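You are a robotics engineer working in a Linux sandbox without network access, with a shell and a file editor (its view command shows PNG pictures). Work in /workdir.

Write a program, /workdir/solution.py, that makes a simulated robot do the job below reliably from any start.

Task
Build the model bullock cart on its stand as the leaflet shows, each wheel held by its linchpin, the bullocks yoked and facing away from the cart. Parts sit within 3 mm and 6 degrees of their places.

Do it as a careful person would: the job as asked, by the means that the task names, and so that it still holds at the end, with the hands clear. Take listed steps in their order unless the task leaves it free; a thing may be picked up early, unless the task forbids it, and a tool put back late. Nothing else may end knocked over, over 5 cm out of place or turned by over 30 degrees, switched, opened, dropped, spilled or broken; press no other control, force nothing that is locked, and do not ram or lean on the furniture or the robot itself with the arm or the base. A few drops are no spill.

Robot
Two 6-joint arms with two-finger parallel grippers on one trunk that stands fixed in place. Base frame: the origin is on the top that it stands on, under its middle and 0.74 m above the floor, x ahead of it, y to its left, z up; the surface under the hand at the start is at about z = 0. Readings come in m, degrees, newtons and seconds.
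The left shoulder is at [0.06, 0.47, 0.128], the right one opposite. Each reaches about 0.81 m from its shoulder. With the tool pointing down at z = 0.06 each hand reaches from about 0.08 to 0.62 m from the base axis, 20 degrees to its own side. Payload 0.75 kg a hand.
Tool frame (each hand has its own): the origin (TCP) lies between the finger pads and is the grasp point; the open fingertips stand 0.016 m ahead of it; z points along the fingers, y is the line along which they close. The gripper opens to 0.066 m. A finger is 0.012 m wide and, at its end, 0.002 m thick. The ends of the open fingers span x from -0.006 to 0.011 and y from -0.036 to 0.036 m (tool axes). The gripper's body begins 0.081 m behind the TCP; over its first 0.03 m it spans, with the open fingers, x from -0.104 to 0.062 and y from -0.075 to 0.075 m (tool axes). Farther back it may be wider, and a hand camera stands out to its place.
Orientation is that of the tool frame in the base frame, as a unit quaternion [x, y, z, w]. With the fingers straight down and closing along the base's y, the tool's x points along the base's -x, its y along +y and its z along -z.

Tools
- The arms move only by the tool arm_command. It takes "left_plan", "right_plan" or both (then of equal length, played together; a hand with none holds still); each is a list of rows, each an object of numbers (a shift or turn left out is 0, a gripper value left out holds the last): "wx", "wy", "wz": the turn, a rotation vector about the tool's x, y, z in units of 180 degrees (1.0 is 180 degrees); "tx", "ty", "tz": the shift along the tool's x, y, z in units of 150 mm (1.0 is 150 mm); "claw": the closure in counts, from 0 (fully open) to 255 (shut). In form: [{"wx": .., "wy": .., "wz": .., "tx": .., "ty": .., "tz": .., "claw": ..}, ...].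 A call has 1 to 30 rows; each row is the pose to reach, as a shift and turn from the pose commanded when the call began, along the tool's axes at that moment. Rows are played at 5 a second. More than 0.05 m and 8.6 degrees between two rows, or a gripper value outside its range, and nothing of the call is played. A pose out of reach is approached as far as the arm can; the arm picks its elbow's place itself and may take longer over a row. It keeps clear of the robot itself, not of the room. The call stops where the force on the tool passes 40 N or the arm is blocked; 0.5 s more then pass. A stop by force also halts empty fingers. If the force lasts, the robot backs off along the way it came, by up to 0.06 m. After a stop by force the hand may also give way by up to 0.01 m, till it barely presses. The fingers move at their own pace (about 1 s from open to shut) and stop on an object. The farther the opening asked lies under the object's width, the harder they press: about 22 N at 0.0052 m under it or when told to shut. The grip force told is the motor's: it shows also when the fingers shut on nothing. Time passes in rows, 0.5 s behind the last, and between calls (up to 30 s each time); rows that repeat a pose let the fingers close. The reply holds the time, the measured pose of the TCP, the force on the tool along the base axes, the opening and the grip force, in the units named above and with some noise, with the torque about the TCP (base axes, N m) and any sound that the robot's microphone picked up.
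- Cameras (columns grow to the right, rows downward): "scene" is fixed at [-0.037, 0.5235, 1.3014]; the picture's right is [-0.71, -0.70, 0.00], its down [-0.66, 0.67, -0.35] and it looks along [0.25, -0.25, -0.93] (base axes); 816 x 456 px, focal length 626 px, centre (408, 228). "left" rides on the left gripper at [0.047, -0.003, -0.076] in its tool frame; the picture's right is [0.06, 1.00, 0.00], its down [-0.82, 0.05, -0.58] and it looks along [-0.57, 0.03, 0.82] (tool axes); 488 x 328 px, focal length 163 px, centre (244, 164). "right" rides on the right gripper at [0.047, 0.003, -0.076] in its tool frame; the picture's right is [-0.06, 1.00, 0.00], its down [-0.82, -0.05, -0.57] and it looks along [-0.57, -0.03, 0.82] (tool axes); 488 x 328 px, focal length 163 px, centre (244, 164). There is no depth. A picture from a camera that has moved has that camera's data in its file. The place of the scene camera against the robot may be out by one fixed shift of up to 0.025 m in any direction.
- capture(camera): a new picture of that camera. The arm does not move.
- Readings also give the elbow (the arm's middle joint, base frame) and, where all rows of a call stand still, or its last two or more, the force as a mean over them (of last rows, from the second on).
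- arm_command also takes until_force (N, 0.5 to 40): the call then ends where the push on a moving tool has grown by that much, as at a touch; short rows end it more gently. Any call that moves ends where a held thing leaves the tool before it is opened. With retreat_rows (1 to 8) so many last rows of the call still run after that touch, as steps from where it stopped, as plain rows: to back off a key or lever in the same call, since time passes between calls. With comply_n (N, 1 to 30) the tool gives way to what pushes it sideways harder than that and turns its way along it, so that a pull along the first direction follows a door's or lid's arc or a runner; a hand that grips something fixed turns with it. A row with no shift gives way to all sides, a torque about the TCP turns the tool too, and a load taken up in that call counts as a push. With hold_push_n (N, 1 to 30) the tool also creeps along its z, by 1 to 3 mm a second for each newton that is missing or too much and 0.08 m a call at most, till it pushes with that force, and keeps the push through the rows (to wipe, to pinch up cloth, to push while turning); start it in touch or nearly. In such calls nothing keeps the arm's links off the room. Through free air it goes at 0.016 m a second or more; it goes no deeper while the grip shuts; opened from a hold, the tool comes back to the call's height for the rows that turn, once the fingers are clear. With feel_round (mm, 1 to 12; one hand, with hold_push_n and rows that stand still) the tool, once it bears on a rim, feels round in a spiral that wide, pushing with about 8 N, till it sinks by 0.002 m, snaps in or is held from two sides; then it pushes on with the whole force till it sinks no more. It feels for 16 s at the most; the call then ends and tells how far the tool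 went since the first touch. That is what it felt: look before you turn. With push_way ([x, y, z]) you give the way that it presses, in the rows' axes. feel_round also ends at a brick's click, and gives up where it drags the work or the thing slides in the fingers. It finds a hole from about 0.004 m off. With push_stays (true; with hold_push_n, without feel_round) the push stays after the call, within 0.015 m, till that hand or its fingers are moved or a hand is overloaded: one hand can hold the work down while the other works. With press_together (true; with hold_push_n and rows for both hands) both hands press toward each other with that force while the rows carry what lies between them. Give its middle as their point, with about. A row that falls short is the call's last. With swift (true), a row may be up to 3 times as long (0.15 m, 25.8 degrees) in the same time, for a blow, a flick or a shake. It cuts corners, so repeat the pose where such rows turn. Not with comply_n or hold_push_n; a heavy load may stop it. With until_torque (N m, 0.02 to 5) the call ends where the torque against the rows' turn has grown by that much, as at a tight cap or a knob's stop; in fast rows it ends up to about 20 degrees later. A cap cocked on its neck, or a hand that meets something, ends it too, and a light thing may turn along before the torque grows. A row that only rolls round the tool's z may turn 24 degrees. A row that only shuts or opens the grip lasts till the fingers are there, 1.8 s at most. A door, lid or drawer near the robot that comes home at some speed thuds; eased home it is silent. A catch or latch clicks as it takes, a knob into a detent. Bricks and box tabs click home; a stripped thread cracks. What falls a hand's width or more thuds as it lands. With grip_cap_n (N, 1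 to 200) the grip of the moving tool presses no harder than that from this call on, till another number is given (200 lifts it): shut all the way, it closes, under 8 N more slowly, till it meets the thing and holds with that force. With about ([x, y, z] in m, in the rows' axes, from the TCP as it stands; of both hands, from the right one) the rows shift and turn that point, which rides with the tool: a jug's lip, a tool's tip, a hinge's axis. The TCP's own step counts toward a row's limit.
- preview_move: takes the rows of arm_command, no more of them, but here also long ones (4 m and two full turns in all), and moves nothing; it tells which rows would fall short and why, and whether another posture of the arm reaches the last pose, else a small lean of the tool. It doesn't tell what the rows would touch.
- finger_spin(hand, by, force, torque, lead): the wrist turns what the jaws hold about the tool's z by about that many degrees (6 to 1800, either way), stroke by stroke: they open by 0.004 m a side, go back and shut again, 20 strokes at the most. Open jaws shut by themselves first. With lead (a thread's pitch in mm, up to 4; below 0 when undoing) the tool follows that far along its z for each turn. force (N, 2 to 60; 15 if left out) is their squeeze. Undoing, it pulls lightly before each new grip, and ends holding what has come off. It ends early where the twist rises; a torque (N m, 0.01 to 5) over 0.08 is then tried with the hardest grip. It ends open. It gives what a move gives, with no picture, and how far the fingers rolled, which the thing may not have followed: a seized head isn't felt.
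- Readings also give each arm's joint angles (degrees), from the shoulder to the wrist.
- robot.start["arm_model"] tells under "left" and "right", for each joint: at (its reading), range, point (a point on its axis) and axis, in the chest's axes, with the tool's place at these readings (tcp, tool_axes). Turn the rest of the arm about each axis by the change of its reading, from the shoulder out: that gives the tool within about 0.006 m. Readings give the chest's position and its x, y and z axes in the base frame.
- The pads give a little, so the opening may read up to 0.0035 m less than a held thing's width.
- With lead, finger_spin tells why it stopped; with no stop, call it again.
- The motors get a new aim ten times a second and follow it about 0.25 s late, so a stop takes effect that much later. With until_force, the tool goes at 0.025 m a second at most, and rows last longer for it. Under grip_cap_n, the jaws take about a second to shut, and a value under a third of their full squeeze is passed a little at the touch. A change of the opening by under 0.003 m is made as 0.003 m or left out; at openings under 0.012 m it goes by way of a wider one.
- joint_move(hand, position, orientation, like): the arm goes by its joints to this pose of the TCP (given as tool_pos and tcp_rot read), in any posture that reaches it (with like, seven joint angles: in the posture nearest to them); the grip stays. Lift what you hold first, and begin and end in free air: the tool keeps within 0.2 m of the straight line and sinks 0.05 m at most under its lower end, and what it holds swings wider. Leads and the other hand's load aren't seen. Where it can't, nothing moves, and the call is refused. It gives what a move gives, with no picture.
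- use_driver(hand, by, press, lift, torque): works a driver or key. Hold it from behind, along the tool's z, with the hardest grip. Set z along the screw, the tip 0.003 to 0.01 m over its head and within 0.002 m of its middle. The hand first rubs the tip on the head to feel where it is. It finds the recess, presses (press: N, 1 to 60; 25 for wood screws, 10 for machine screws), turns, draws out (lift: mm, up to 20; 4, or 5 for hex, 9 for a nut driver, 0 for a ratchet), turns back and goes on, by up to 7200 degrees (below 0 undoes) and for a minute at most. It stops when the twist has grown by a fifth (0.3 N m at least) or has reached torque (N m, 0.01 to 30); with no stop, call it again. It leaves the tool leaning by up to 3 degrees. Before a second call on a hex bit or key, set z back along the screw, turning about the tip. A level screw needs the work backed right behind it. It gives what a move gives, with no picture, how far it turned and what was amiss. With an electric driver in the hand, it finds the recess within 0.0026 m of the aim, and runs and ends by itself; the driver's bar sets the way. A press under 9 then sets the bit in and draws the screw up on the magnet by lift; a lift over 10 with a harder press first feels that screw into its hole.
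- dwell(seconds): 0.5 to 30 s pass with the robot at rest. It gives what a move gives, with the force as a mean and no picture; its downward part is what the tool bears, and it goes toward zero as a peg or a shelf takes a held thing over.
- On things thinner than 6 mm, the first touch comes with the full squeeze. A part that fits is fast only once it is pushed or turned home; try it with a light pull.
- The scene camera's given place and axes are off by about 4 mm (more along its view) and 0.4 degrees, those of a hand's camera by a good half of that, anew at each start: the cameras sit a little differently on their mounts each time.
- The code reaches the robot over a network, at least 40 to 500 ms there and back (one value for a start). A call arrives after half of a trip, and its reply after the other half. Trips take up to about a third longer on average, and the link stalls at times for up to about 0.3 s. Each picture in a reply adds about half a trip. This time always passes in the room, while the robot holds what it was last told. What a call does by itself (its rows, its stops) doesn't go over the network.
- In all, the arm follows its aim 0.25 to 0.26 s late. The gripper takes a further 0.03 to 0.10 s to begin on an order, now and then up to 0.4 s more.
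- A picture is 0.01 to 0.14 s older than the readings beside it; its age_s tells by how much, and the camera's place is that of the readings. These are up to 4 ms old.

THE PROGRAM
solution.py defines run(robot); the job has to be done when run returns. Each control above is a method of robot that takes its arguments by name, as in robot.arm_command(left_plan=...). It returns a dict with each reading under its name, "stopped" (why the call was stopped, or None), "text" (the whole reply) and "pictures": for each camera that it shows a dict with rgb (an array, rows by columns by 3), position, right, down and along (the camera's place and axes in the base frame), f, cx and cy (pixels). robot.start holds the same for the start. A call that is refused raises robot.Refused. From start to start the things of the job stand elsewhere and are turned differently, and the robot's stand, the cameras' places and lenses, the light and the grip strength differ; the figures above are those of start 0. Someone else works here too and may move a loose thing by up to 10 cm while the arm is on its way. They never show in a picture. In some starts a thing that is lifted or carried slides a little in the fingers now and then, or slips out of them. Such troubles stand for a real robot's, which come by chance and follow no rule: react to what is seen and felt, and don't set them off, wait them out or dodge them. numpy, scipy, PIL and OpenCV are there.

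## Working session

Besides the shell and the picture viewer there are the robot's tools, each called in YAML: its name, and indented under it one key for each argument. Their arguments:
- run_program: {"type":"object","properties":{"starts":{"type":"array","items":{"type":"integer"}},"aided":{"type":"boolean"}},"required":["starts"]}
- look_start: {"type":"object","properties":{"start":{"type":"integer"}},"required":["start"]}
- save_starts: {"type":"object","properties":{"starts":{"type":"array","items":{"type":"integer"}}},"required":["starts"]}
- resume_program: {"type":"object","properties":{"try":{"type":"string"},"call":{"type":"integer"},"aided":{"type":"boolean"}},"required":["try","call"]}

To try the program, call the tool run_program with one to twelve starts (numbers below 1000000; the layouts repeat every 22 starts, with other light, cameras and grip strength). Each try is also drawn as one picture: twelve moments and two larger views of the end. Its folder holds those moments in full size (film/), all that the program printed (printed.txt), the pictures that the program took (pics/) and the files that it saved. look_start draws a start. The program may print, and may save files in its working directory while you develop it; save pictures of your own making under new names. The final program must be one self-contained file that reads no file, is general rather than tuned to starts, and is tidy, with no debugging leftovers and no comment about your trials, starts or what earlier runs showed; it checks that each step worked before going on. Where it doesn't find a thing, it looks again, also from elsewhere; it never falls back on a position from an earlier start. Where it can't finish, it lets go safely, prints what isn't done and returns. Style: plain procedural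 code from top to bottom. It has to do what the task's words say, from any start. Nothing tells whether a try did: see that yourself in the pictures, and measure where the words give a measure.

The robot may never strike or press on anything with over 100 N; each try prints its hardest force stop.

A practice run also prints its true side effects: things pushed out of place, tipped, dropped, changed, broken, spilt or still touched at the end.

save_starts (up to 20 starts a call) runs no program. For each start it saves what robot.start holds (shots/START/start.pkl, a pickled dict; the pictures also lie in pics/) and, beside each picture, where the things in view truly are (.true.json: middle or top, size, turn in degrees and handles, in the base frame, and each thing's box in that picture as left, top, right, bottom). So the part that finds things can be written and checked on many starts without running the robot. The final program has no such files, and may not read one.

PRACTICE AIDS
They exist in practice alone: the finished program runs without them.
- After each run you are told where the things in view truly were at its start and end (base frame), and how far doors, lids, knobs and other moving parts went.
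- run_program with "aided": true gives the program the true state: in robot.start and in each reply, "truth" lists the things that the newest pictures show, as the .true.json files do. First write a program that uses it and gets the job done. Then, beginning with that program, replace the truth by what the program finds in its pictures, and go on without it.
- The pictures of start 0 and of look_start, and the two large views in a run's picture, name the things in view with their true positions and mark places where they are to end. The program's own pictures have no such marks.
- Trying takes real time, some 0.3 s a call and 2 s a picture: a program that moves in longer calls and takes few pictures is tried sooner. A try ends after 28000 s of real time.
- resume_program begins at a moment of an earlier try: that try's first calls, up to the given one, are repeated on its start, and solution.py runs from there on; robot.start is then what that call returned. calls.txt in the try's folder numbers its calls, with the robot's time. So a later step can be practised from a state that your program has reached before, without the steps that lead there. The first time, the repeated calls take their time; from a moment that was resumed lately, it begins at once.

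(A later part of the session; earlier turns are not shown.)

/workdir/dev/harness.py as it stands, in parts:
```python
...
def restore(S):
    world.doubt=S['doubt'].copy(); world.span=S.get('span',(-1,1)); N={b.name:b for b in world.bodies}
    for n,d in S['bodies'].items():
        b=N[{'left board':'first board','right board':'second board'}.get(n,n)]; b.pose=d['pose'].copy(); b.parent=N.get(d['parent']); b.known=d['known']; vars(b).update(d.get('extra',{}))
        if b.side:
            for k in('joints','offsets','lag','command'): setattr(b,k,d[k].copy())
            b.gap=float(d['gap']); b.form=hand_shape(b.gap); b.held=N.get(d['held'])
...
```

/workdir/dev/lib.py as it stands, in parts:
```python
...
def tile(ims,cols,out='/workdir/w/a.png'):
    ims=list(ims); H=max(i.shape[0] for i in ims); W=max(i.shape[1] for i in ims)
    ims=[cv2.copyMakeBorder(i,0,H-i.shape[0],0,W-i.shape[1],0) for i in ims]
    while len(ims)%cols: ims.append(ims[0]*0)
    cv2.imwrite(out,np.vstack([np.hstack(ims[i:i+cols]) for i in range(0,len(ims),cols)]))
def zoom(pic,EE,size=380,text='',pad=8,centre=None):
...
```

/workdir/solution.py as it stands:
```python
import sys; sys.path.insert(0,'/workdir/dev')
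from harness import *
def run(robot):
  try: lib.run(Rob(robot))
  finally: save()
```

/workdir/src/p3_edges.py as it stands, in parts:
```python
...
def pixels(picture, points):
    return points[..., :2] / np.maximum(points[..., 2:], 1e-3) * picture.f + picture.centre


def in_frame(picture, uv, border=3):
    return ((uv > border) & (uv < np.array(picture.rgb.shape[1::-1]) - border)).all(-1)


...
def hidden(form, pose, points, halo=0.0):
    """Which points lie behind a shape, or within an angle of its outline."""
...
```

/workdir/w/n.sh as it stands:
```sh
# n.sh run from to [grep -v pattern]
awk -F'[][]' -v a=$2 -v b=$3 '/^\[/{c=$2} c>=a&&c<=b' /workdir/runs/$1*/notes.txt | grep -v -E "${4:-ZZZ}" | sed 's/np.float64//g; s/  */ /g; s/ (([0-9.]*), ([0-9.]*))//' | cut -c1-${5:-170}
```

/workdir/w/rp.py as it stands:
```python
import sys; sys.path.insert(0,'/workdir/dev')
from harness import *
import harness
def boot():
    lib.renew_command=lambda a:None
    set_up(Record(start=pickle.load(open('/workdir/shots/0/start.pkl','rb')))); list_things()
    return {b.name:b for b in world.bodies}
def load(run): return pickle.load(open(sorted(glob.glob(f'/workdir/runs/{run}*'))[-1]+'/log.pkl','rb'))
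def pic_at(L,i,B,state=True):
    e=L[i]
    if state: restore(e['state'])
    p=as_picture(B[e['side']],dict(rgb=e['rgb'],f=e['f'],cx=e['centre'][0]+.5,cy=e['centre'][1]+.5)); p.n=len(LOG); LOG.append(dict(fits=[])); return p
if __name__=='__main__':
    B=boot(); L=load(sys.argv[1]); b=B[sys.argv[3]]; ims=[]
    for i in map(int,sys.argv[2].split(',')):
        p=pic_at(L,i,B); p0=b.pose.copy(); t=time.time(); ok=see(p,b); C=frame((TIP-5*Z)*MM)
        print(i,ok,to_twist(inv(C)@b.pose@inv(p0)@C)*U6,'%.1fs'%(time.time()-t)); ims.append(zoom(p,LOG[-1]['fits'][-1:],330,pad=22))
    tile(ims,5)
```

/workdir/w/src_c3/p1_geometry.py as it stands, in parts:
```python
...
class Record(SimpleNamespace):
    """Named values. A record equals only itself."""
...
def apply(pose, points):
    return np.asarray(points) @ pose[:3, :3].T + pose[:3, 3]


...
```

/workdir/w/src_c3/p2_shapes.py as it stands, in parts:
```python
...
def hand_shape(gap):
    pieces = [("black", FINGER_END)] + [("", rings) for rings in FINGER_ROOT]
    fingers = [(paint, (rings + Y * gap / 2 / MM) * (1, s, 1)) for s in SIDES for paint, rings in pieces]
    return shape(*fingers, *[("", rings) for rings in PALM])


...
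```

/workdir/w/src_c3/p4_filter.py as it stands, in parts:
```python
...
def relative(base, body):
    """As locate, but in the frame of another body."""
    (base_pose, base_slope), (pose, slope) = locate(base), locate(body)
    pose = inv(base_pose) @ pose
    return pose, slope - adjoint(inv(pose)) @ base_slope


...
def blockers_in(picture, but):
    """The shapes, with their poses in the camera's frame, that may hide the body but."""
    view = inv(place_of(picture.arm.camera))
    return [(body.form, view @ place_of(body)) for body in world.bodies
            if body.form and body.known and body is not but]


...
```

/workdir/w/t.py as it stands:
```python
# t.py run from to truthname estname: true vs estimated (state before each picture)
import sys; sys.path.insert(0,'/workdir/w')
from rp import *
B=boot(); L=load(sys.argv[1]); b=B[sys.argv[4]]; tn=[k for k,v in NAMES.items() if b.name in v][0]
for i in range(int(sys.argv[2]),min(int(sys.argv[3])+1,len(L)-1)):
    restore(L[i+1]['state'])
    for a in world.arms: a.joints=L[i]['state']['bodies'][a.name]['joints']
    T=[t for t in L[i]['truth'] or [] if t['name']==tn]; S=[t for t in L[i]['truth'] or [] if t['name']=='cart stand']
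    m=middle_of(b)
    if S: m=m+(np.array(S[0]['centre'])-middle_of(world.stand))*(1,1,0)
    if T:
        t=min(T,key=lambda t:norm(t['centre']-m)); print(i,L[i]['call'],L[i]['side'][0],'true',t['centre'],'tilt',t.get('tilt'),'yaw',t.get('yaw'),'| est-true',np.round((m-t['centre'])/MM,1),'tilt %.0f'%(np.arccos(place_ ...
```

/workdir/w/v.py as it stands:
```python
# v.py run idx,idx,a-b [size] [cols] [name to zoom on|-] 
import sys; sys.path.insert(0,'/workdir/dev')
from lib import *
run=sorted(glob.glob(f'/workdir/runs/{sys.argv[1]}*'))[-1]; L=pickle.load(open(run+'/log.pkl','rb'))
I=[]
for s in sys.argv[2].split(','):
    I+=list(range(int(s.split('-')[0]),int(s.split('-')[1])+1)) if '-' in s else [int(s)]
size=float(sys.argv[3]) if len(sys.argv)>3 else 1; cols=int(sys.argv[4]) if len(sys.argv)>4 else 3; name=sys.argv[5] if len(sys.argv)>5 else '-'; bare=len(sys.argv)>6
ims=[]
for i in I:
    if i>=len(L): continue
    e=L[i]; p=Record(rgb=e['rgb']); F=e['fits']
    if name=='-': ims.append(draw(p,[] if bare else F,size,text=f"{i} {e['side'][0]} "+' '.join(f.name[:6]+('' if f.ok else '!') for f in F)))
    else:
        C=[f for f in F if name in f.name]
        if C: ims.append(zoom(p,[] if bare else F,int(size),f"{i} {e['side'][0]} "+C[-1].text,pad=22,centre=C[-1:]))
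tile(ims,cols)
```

View /workdir/w/a.png

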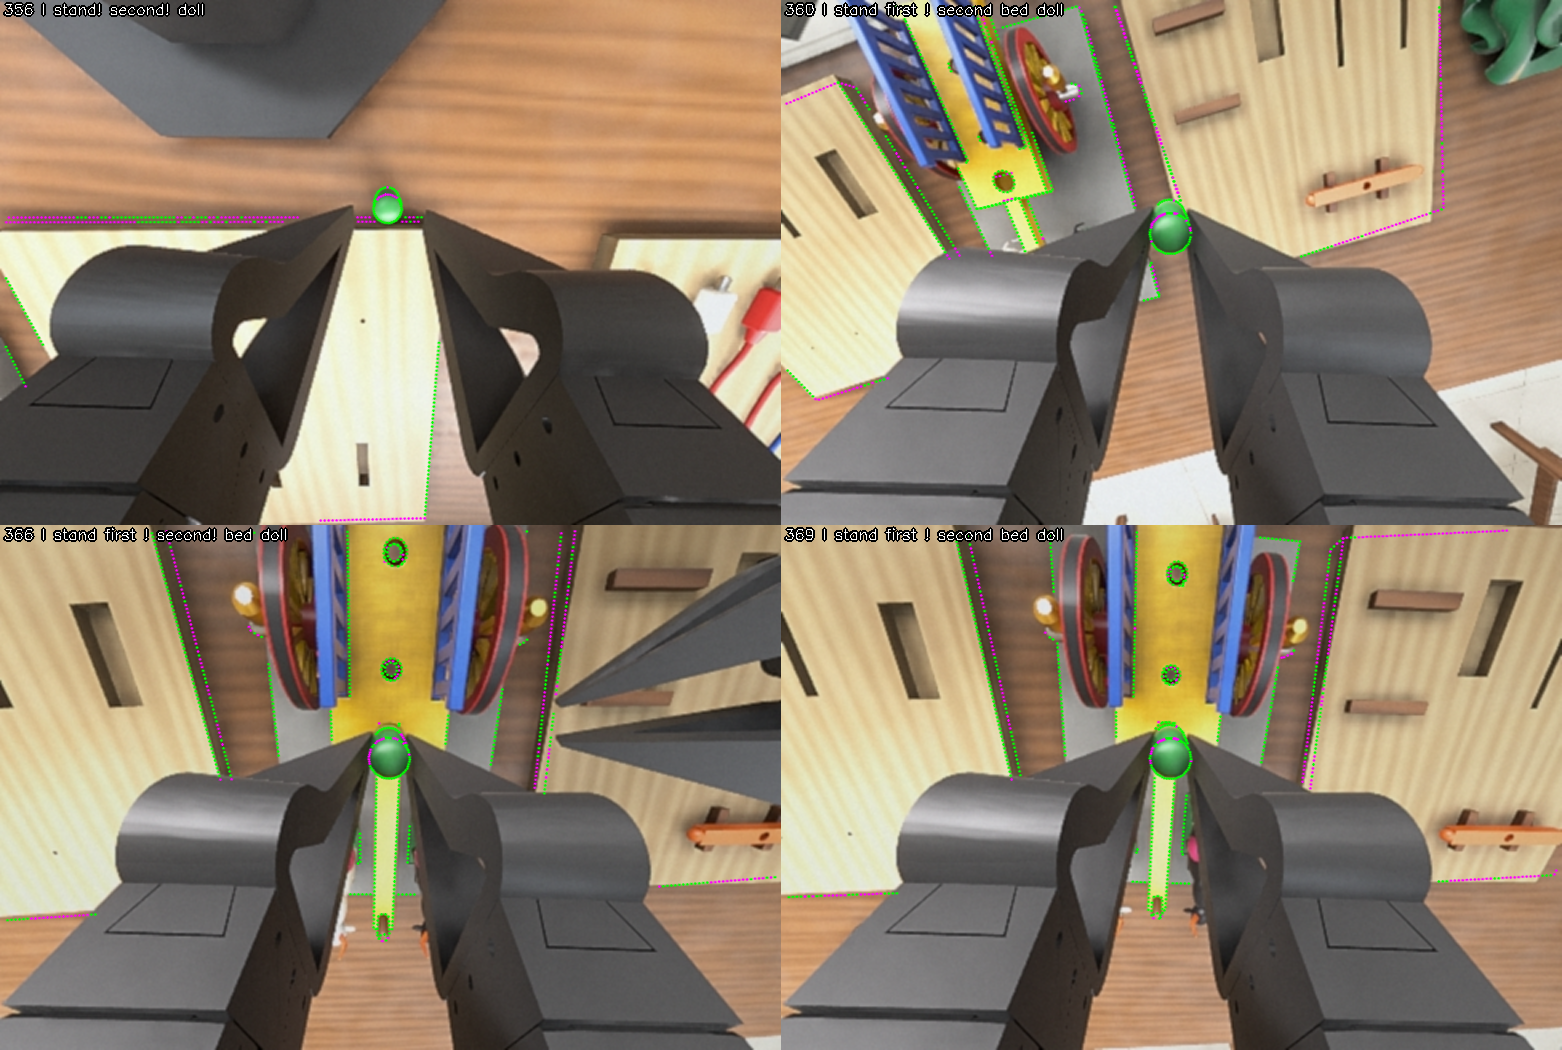

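```bash
cd /workdir; export OMP_NUM_THREADS=1; python3 - <<'E'
import sys; sys.path.insert(0,'w')
from rp import *
for run in('017_start0','018_start0','018_start1','018_start2','022_start0','022_start4'):
    L=load(run); last={}
    for i,e in enumerate(L):
        for t in e['truth'] or []:
            if t['name']=='brass linchpin' and .06<t['centre'][2]<.073 and abs(t['centre'][1]-.2)<.1:
                k=t['centre'][1]>.195; v=(t['centre'],t['tilt'],t['yaw'])
                if last.get(k,(0,0,0))[1]!=v[1]: print(run,i,e['call'],v)
                last[k]=v
    del L
print(t)
import json
for s in range(0,40,1):
    R=pickle.load(open(f'shots/{s}/start.pkl','rb')); o={}
    for f in glob.glob(f'shots/{s}/pics/*.true.json'):
        J=json.load(open(f)); J=J if isinstance(J,list) else J.get('things',J)
        for t in J:
            if 'board' in t['name'] and 'cart' in t['name']: o[t['name'][5:]]=(t['size'],t['centre'])
    if s<10 or s==26: print(s,o,R['arm_model']['left']['joints'][0]['point'] if 'joints' in R['arm_model']['left'] else '',R['chest position'] if 'chest position' in R else '')
E
```

```text
017_start0 46 107 ([0.397, 0.144, 0.068], 1, -162.0)
017_start0 47 111 ([0.397, 0.144, 0.068], 4, -161.0)
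017_start0 73 182 ([0.388, 0.263, 0.069], 1, 167.0)
017_start0 75 187 ([0.387, 0.263, 0.068], 8, 167.0)
022_start0 105 256 ([0.398, 0.144, 0.07], 1, -166.0)
022_start0 106 260 ([0.398, 0.144, 0.068], 8, -166.0)
022_start0 231 601 ([0.389, 0.263, 0.068], 1, -96.0)
022_start0 233 606 ([0.39, 0.263, 0.068], 8, -96.0)
022_start4 87 212 ([0.404, 0.125, 0.071], 1, 26.0)
022_start4 89 215 ([0.404, 0.125, 0.071], 0, 25.0)
022_start4 91 218 ([0.404, 0.126, 0.072], 1, 26.0)
022_start4 93 223 ([0.405, 0.126, 0.068], 8, 27.0)
022_start4 224 661 ([0.414, 0.243, 0.069], 1, 171.0)
022_start4 226 666 ([0.415, 0.243, 0.068], 8, 170.0)
{'name': 'green cloth', 'centre': [0.388, -0.278, 0.024], 'corners': [[0.304, -0.326, 0.002], [0.485, -0.333, 0.007], [0.487, -0.255, 0.001], [0.307, -0.245, 0.009]], 'top_z': 0.063, 'own_corners': [[0.387, -0.268, 0.001], [0.304, -0.326, 0.002], [0.439, -0.246, 0.033], [0.515, -0.295, 0.001]], 'lies_open': 0.17}
0 {'body board': ([0.26, 0.28, 0.022], [0.347, -0.04, 0.011]), 'wheel board': ([0.26, 0.28, 0.014], [0.345, 0.45, 0.007])}  [0.0001, 0.0, 0.1281]
1 {'body board': ([0.26, 0.28, 0.022], [0.329, -0.057, 0.011]), 'wheel board': ([0.26, 0.28, 0.014], [0.345, 0.45, 0.007])}  [-0.0, -0.0001, 0.1281]
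2 {'body board': ([0.26, 0.28, 0.022], [0.34, -0.072, 0.011])}  [-0.0, -0.0, 0.1281]
3 {'body board': ([0.26, 0.28, 0.022], [0.304, -0.068, 0.011]), 'wheel board': ([0.26, 0.28, 0.014], [0.345, 0.45, 0.007])}  [0.0, 0.0, 0.1281]
4 {'body board': ([0.26, 0.28, 0.022], [0.338, -0.063, 0.011])}  [0.0001, -0.0, 0.128]
5 {'body board': ([0.26, 0.28, 0.022], [0.287, -0.108, 0.011]), 'wheel board': ([0.26, 0.28, 0.014], [0.345, 0.4, 0.007])}  [-0.0002, 0.0001, 0.1278]
6 {'body board': ([0.26, 0.28, 0.022], [0.324, -0.115, 0.011])}  [0.0, 0.0001, 0.1279]
7 {'body board': ([0.26, 0.28, 0.022], [0.336, -0.062, 0.011]), 'wheel board': ([0.26, 0.28, 0.014], [0.345, 0.45, 0.007])}  [-0.0, 0.0, 0.128]
8 {'body board': ([0.26, 0.28, 0.022], [0.326, -0.052, 0.011]), 'wheel board': ([0.26, 0.28, 0.014], [0.339, 0.447, 0.007])}  [0.0, 0.0002, 0.1281]
9 {'body board': ([0.26, 0.28, 0.022], [0.306, -0.061, 0.011])}  [-0.0, -0.0001, 0.1282]
26 {'body board': ([0.26, 0.28, 0.022], [0.338, -0.063, 0.011])}  [-0.0, 0.0001, 0.1282]
```

```bash
cd /workdir; export OMP_NUM_THREADS=1; cat > w/mv.py <<'E'
# mv.py run [names]: when did things truly move
import sys; sys.path.insert(0,'/workdir/w')
from rp import *
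L=load(sys.argv[1]); last={}
for i,e in enumerate(L):
    for t in e['truth'] or []:
        if any(k in t['name'] for k in (sys.argv[2:] or ['board','stand','leaflet'])):
            v=(t['centre'],t.get('yaw'),t.get('tilt'))
            if t['name'] not in last or norm(np.subtract(v[0],last[t['name']][0]))>.0005 or v[1:]!=last[t['name']][1:]: print(i,e['call'],t['name'],v); last[t['name']]=v
E
python3 w/mv.py 022_start0; python3 w/mv.py 022_start4
```

```text
0 4 cart stand ([0.328, 0.199, 0.04], -86.0, 0)
0 4 cart body board ([0.347, -0.04, 0.011], -91.0, 0)
0 4 cart leaflet ([0.607, 0.179, 0.133], -91.0, 0)
0 4 cart wheel board ([0.345, 0.45, 0.007], -90.0, 0)
10 26 narrow lead board ([0.355, -0.455, 0.007], -90.0, 0)
161 402 cart wheel board ([0.346, 0.45, 0.007], -90.0, 0)
201 523 cart wheel board ([0.345, 0.45, 0.007], -90.0, 0)
397 1052 cart body board ([0.345, -0.038, 0.011], -88.0, 0)
0 4 cart stand ([0.344, 0.19, 0.04], -95.0, 0)
0 4 cart body board ([0.338, -0.063, 0.011], -88.0, 0)
0 4 cart leaflet ([0.607, 0.204, 0.133], -91.0, 0)
4 14 cart wheel board ([0.345, 0.45, 0.007], -90.0, 0)
12 32 narrow lead board ([0.355, -0.455, 0.007], -90.0, 0)
98 239 cart wheel board ([0.344, 0.449, 0.007], -90.0, 0)
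140 374 cart wheel board ([0.346, 0.449, 0.007], -90.0, 0)
150 417 cart wheel board ([0.345, 0.449, 0.007], -90.0, 0)
151 426 cart wheel board ([0.347, 0.449, 0.007], -90.0, 0)
155 443 cart wheel board ([0.349, 0.449, 0.007], -90.0, 0)
156 448 cart wheel board ([0.351, 0.449, 0.007], -90.0, 0)
159 459 cart wheel board ([0.35, 0.449, 0.007], -90.0, 0)
332 941 cart body board ([0.338, -0.059, 0.011], -93.0, 0)
```

```bash
cd /workdir; export OMP_NUM_THREADS=1; cat > w/z2.py <<'E'
import sys; sys.path.insert(0,'/workdir/w')
from rp import *
C=[]
for run in sys.argv[1:]:
    B=boot(); L=load(run)
    for i in range(22,len(L)-1):
        restore(L[i+1]['state'])
        for a in world.arms: d=L[i]['state']['bodies'][a.name]; a.joints=d['joints']; a.form=hand_shape(float(d['gap']))
        arm=B[L[i]['side']]
        for s in SIDES:
            T=relative(arm.camera,world.stand)[0]; c=apply(T,np.array([-65,60*s,63])*MM); p=Record(rgb=L[i]['rgb'],f=L[i]['f'],centre=L[i]['centre'],arm=arm)
            uv=pixels(p,c)
            if c[2]>0 and in_frame(p,uv,15) and c[2]<.1 and not any(hidden(f,w,c[None]*.9)[0] for f,w in blockers_in(p,world.stand) if f is not PIN):
                C.append((c[2],B['left linchpin' if s>0 else 'right linchpin'].done,zoom(p,[],260,f'{run}:{i} {c[2]*1e3:.0f}',pad=.016*p.f/c[2],centre=[Record(uv=uv[None])])))
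    del L
C.sort(key=lambda c:c[0]); tile([c[2] for c in C if not c[1]][:24:2]+[c[2] for c in C if c[1]][:24:2],6)
E
python3 w/z2.py 022_start0 022_start4
```

```text
(no output)
```

View /workdir/w/a.png

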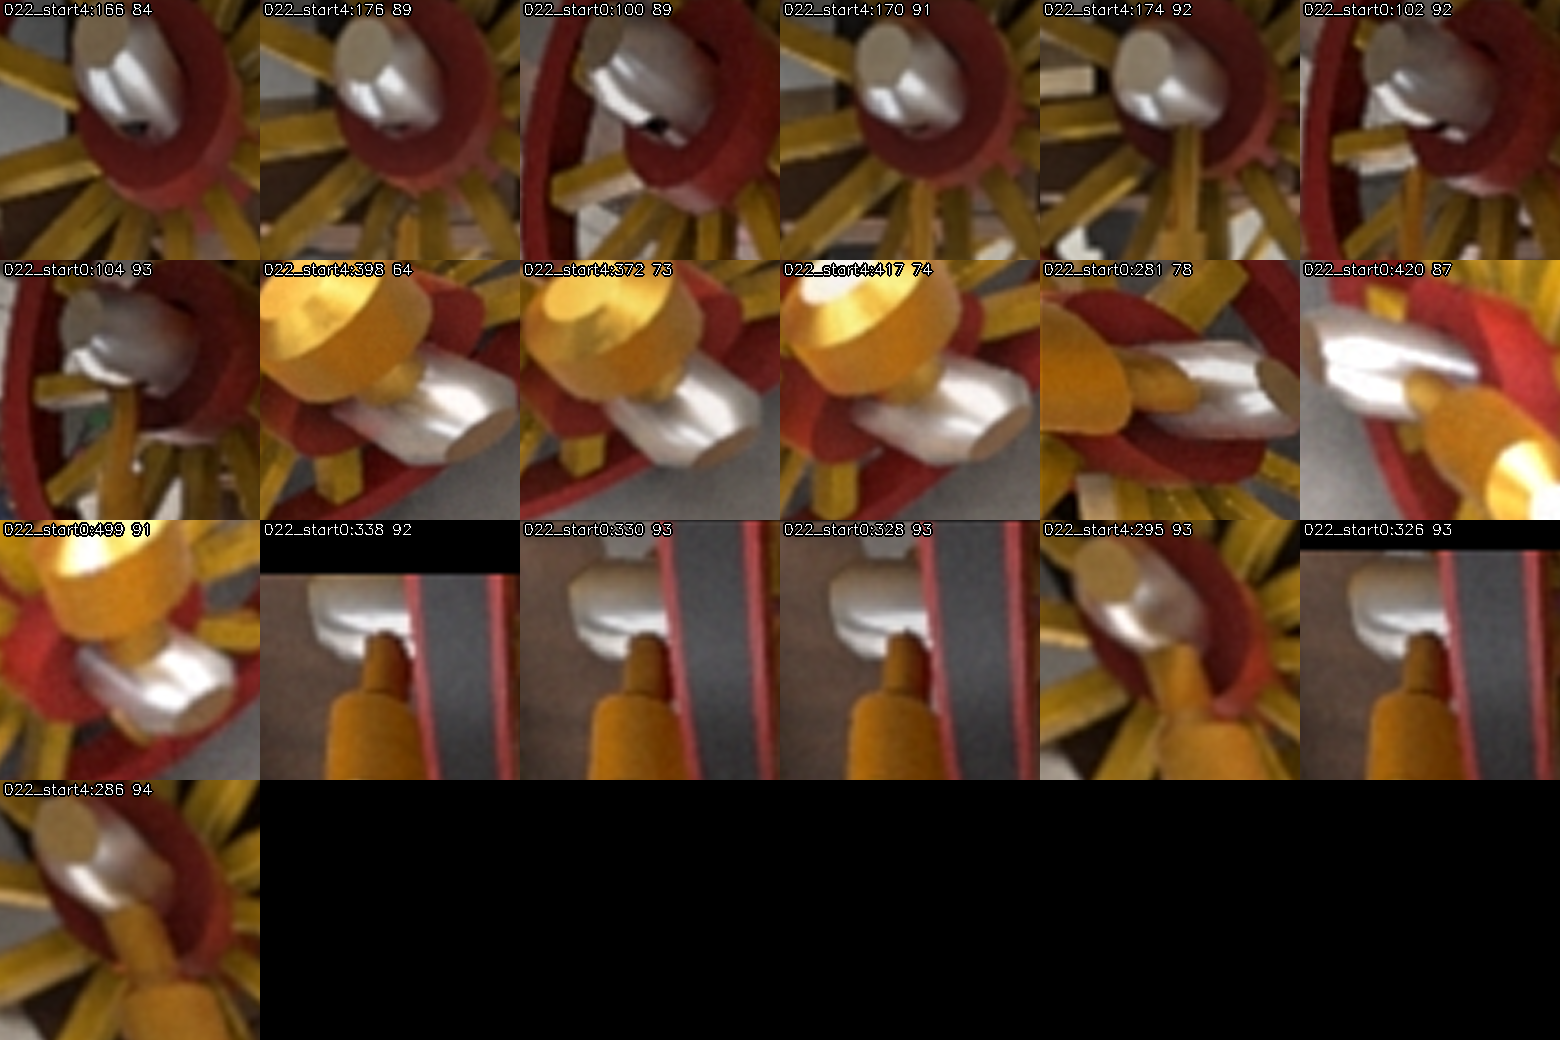

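View /workdir/start0/pics/000_scene.png

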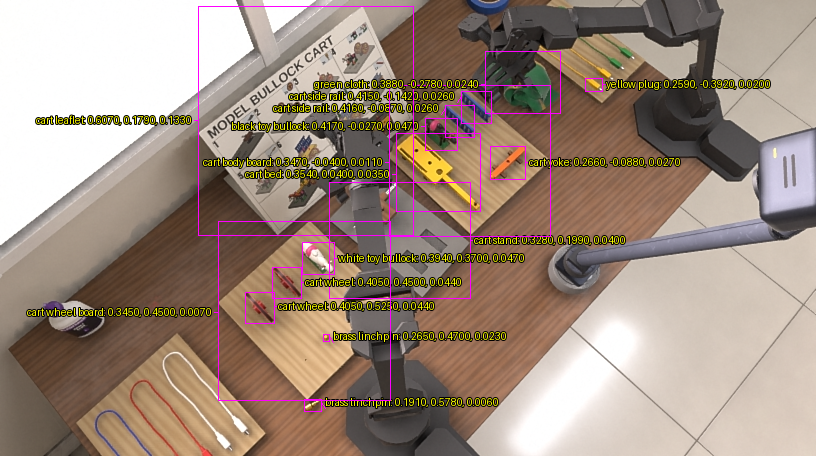

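```bash
cd /workdir; export OMP_NUM_THREADS=1; sh w/n.sh 022_start0 1028 1056 "CHECK|identify" 150; sh w/n.sh 022_start4 925 945 "CHECK|identify" 150; python3 w/t.py 022_start4 328 333 "right rail"; python3 w/v.py 022_start4 328-333 1 3
```

```text
[1028] pic390 l left rail n326 s0.88 m0.62 e2.8 x1 
[1028] inspected True [-0.99 1.09 0.43] 0.71
[1028] views right right rail 45 45 27.07
[1032] pic391 r right rail n319 s0.80 m0.73 e5.1 x22 
[1032] plan right rail left 0 rank 0 92 1.81 3.61 0 [ 0.87 -0.02 -0.5 ]
[1037] pic392 l right rail n184 s0.77 m0.68 e3.0 x2 
[1038] settle 0 1.31 [ 0.14 -0.01 0.03 -0.05 -0.12 -0.12] [ 1. 1. 1. 1. -1. -1.]
[1039] pic393 l right rail n237 s0.82 m0.77 e5.0 x1 WIDE 
[1040] settle 0 0.41 [-0.08 0.07 -0. 0.21 0.09 -0.04] [ 1. 1. 1. 1. -1. -1.]
[1041] pic394 l right rail n343 s0.85 m0.61 e3.3 x5 WIDE 
[1042] settle 0 0.68 [ 0.03 0.04 -0.38 -0.33 0.19 0.55] [ 1. 1. 1. 1. -1. -1.]
[1043] pic395 l right rail n270 s0.79 m0.58 e2.6 x5 WIDE 
[1044] settle 0 1.60 [-0.01 -0.77 1.61 0.73 -0.64 -1. ] [ 0. 1. 1. 1. -1. -1.]
[1045] settle 1 2.49 [-0.01 0.38 -0.55 -0.56 0.13 0.37] [ 0. 1. 1. 1. -1. -1.]
[1046] settle 2 1.92 [-0.02 0.11 0.06 -0.22 -0.03 0.16] [ 0. 1. 1. 1. -1. -1.]
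[1047] settle 3 1.18 [-0.04 0.12 0.11 0.22 0.04 0.03] [ 0. 1. 1. 1. -1. -1.]
[1048] settle 4 2.04 [ 0.04 0.72 -1.68 0.1 0.86 0.89] [ 1. 1. 1. 1. -1. -1.]
[1049] pic396 l right rail n267 s0.78 m0.63 e3.4 x2 WIDE 
[1049] at grip [-2.88 -6.82 -0.08 3.42 -2.13 7.17]
[1050] gap 5.00 4.70
[1052] pic397 l first board n98 s0.59 m0.40 e-0.3 x1 REJECT
[1052] pic397 l right rail n129 s0.68 m0.53 e1.4 x9 
[1052] lifted [-3.41 -6.09 -2.46 5.93 -0.94 6.21] 4.10
[1052] seat left 1.83 [ 0.87 -0.05 -0.49]
[1054] pic398 l right rail n211 s0.76 m0.66 e4.0 x3 WIDE 
[1054] SLID right rail [10.14 -0.93 6.99 0.82 12.91 0.21] [ 0.87 -0.04 0.5 ]
[1054] views right right rail 45 45 19.79
[1056] pic399 r right rail n269 s0.80 m0.68 e4.5 x13 WIDE 
[1056] shown 1 1.42
[1056] views right right rail 45 45 25.99
[925] pic328 r right rail n342 s0.93 m0.83 e6.4 x4 
[925] plan right rail left 2 rank 0 639 2.39 3.88 2 [ 0.71 -0.14 -0.69]
[930] pic329 l right rail n263 s0.82 m0.72 e3.5 x1 
[931] settle 0 2.35 [ 0.13 0.03 -0.01 0.4 -0.13 -0.41] [ 1. 1. 1. 1. -1. -1.]
[932] settle 1 1.74 [-0.13 0.64 -1.4 -0.53 0.91 0.74] [ 1. 1. 1. 1. -1. -1.]
[933] settle 2 1.83 [-0.02 -0.41 1.01 0.06 -0.36 -0.38] [ 1. 1. 1. 1. -1. -1.]
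[934] pic330 l right rail n362 s0.88 m0.76 e4.6 x1 
[935] settle 0 1.39 [ 0.17 -0.37 0.84 -0.05 -0.62 -0.05] [ 1. 1. 1. 1. -1. -1.]
[936] settle 1 1.72 [-0.14 0.18 -0.58 0.15 0.44 -0.16] [ 1. 1. 1. 1. -1. -1.]
[937] settle 2 0.41 [-0.08 0.36 -0.77 -0.01 0.64 0.05] [ 1. 1. 1. 1. -1. -1.]
[938] pic331 l right rail n363 s0.86 m0.63 e2.9 x1 
[938] at grip [-0.35 -0.18 -0.45 -0.28 -0.03 -0.16]
[939] gap 5.10 4.70
[941] pic332 l right rail n136 s0.74 m0.67 e3.2 x3 WIDE 
[941] SLID right rail [-0.24 0.61 0.4 7.53 -0.37 0.45] [0.72 0.1 0.69]
[941] lifted [ 1.05 -2.57 0.28 -7.66 0.56 -1.68] 3.80
[941] seat left 1.53 [ 0.71 -0.09 -0.7 ]
[943] pic333 l right rail n153 s0.89 m0.74 e4.0 x1 
[943] views right right rail 45 45 19.33
[945] pic334 r right rail n341 s0.88 m0.73 e5.4 x9 
[945] shown 1 0.34
[945] views right right rail 45 45 17.91
328 925 r true [0.409, -0.106, 0.026] tilt 0 yaw -88.0 | est-true [ 1.9  0.1 -0.5] tilt 0
329 930 l true [0.409, -0.106, 0.026] tilt 0 yaw -88.0 | est-true [ 1.8 -0.  -0.5] tilt 0
330 934 l true [0.409, -0.106, 0.026] tilt 0 yaw -88.0 | est-true [ 1.9 -0.  -0.4] tilt 0
331 938 l true [0.409, -0.106, 0.026] tilt 0 yaw -88.0 | est-true [2.2 0.  1.1] tilt 1
332 941 l true [0.408, -0.108, 0.054] tilt 5 yaw -95.0 | est-true [2.3 0.9 0.1] tilt 5
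333 943 l true [0.307, 0.076, 0.178] tilt 0 yaw -126.0 | est-true [2.1 0.6 0.5] tilt 0
```

View /workdir/w/a.png

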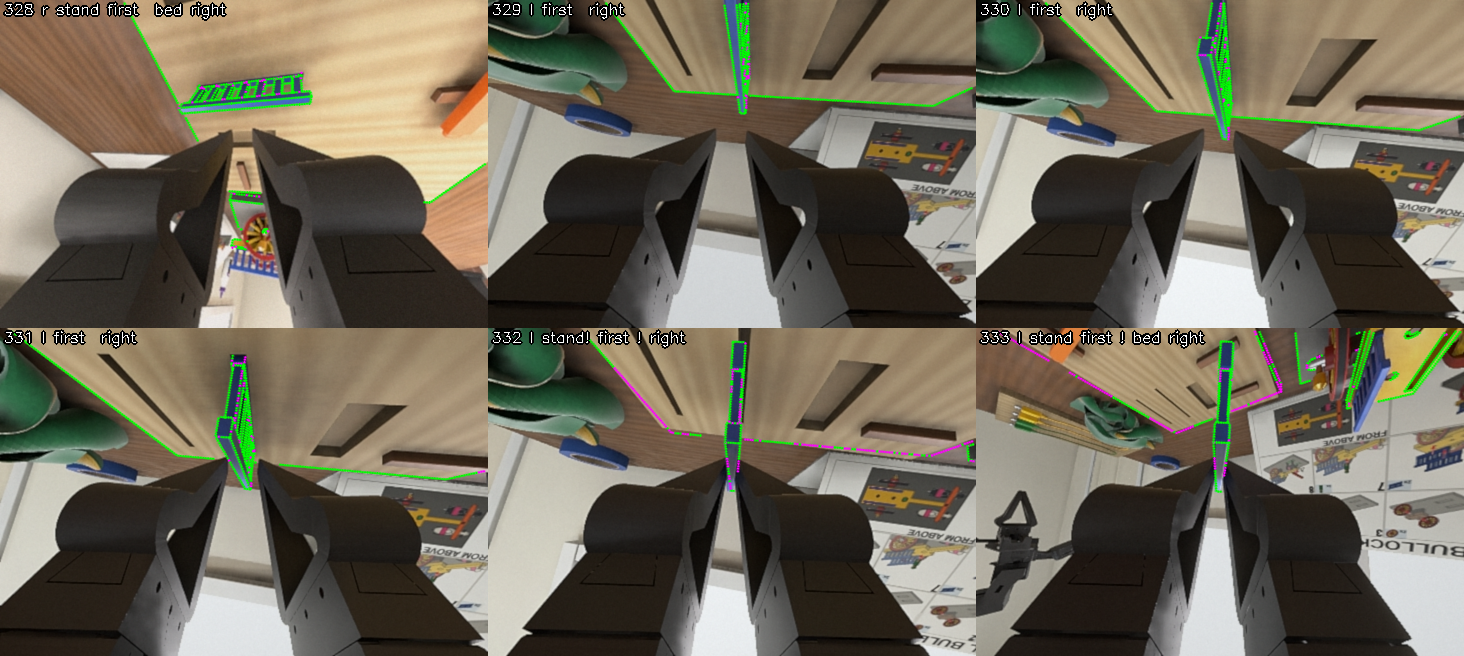

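```bash
cd /workdir; ls; wc -l src/*.py; cat w/mk.sh
```

```text
dev
pics
runs
shots
solution.py
src
start0
w
  196 src/p1_geometry.py
  117 src/p2_shapes.py
  255 src/p3_edges.py
  140 src/p4_filter.py
  275 src/p5_motion.py
  199 src/p6_looking.py
  221 src/p6x_search.py
  267 src/p7_planning.py
  243 src/p8_actions.py
   87 src/p9_job.py
 2000 total
# mk.sh            -> dev wrapper; mk.sh run call -> resume wrapper
if [ -n "$1" ]; then X="resume(robot,'$1',$2)"; else X="lib.run(Rob(robot))"; fi
cat > /workdir/solution.py <<F
import sys; sys.path.insert(0,'/workdir/dev')
from harness import *
def run(robot):
  try: $X
  finally: save()
F
```

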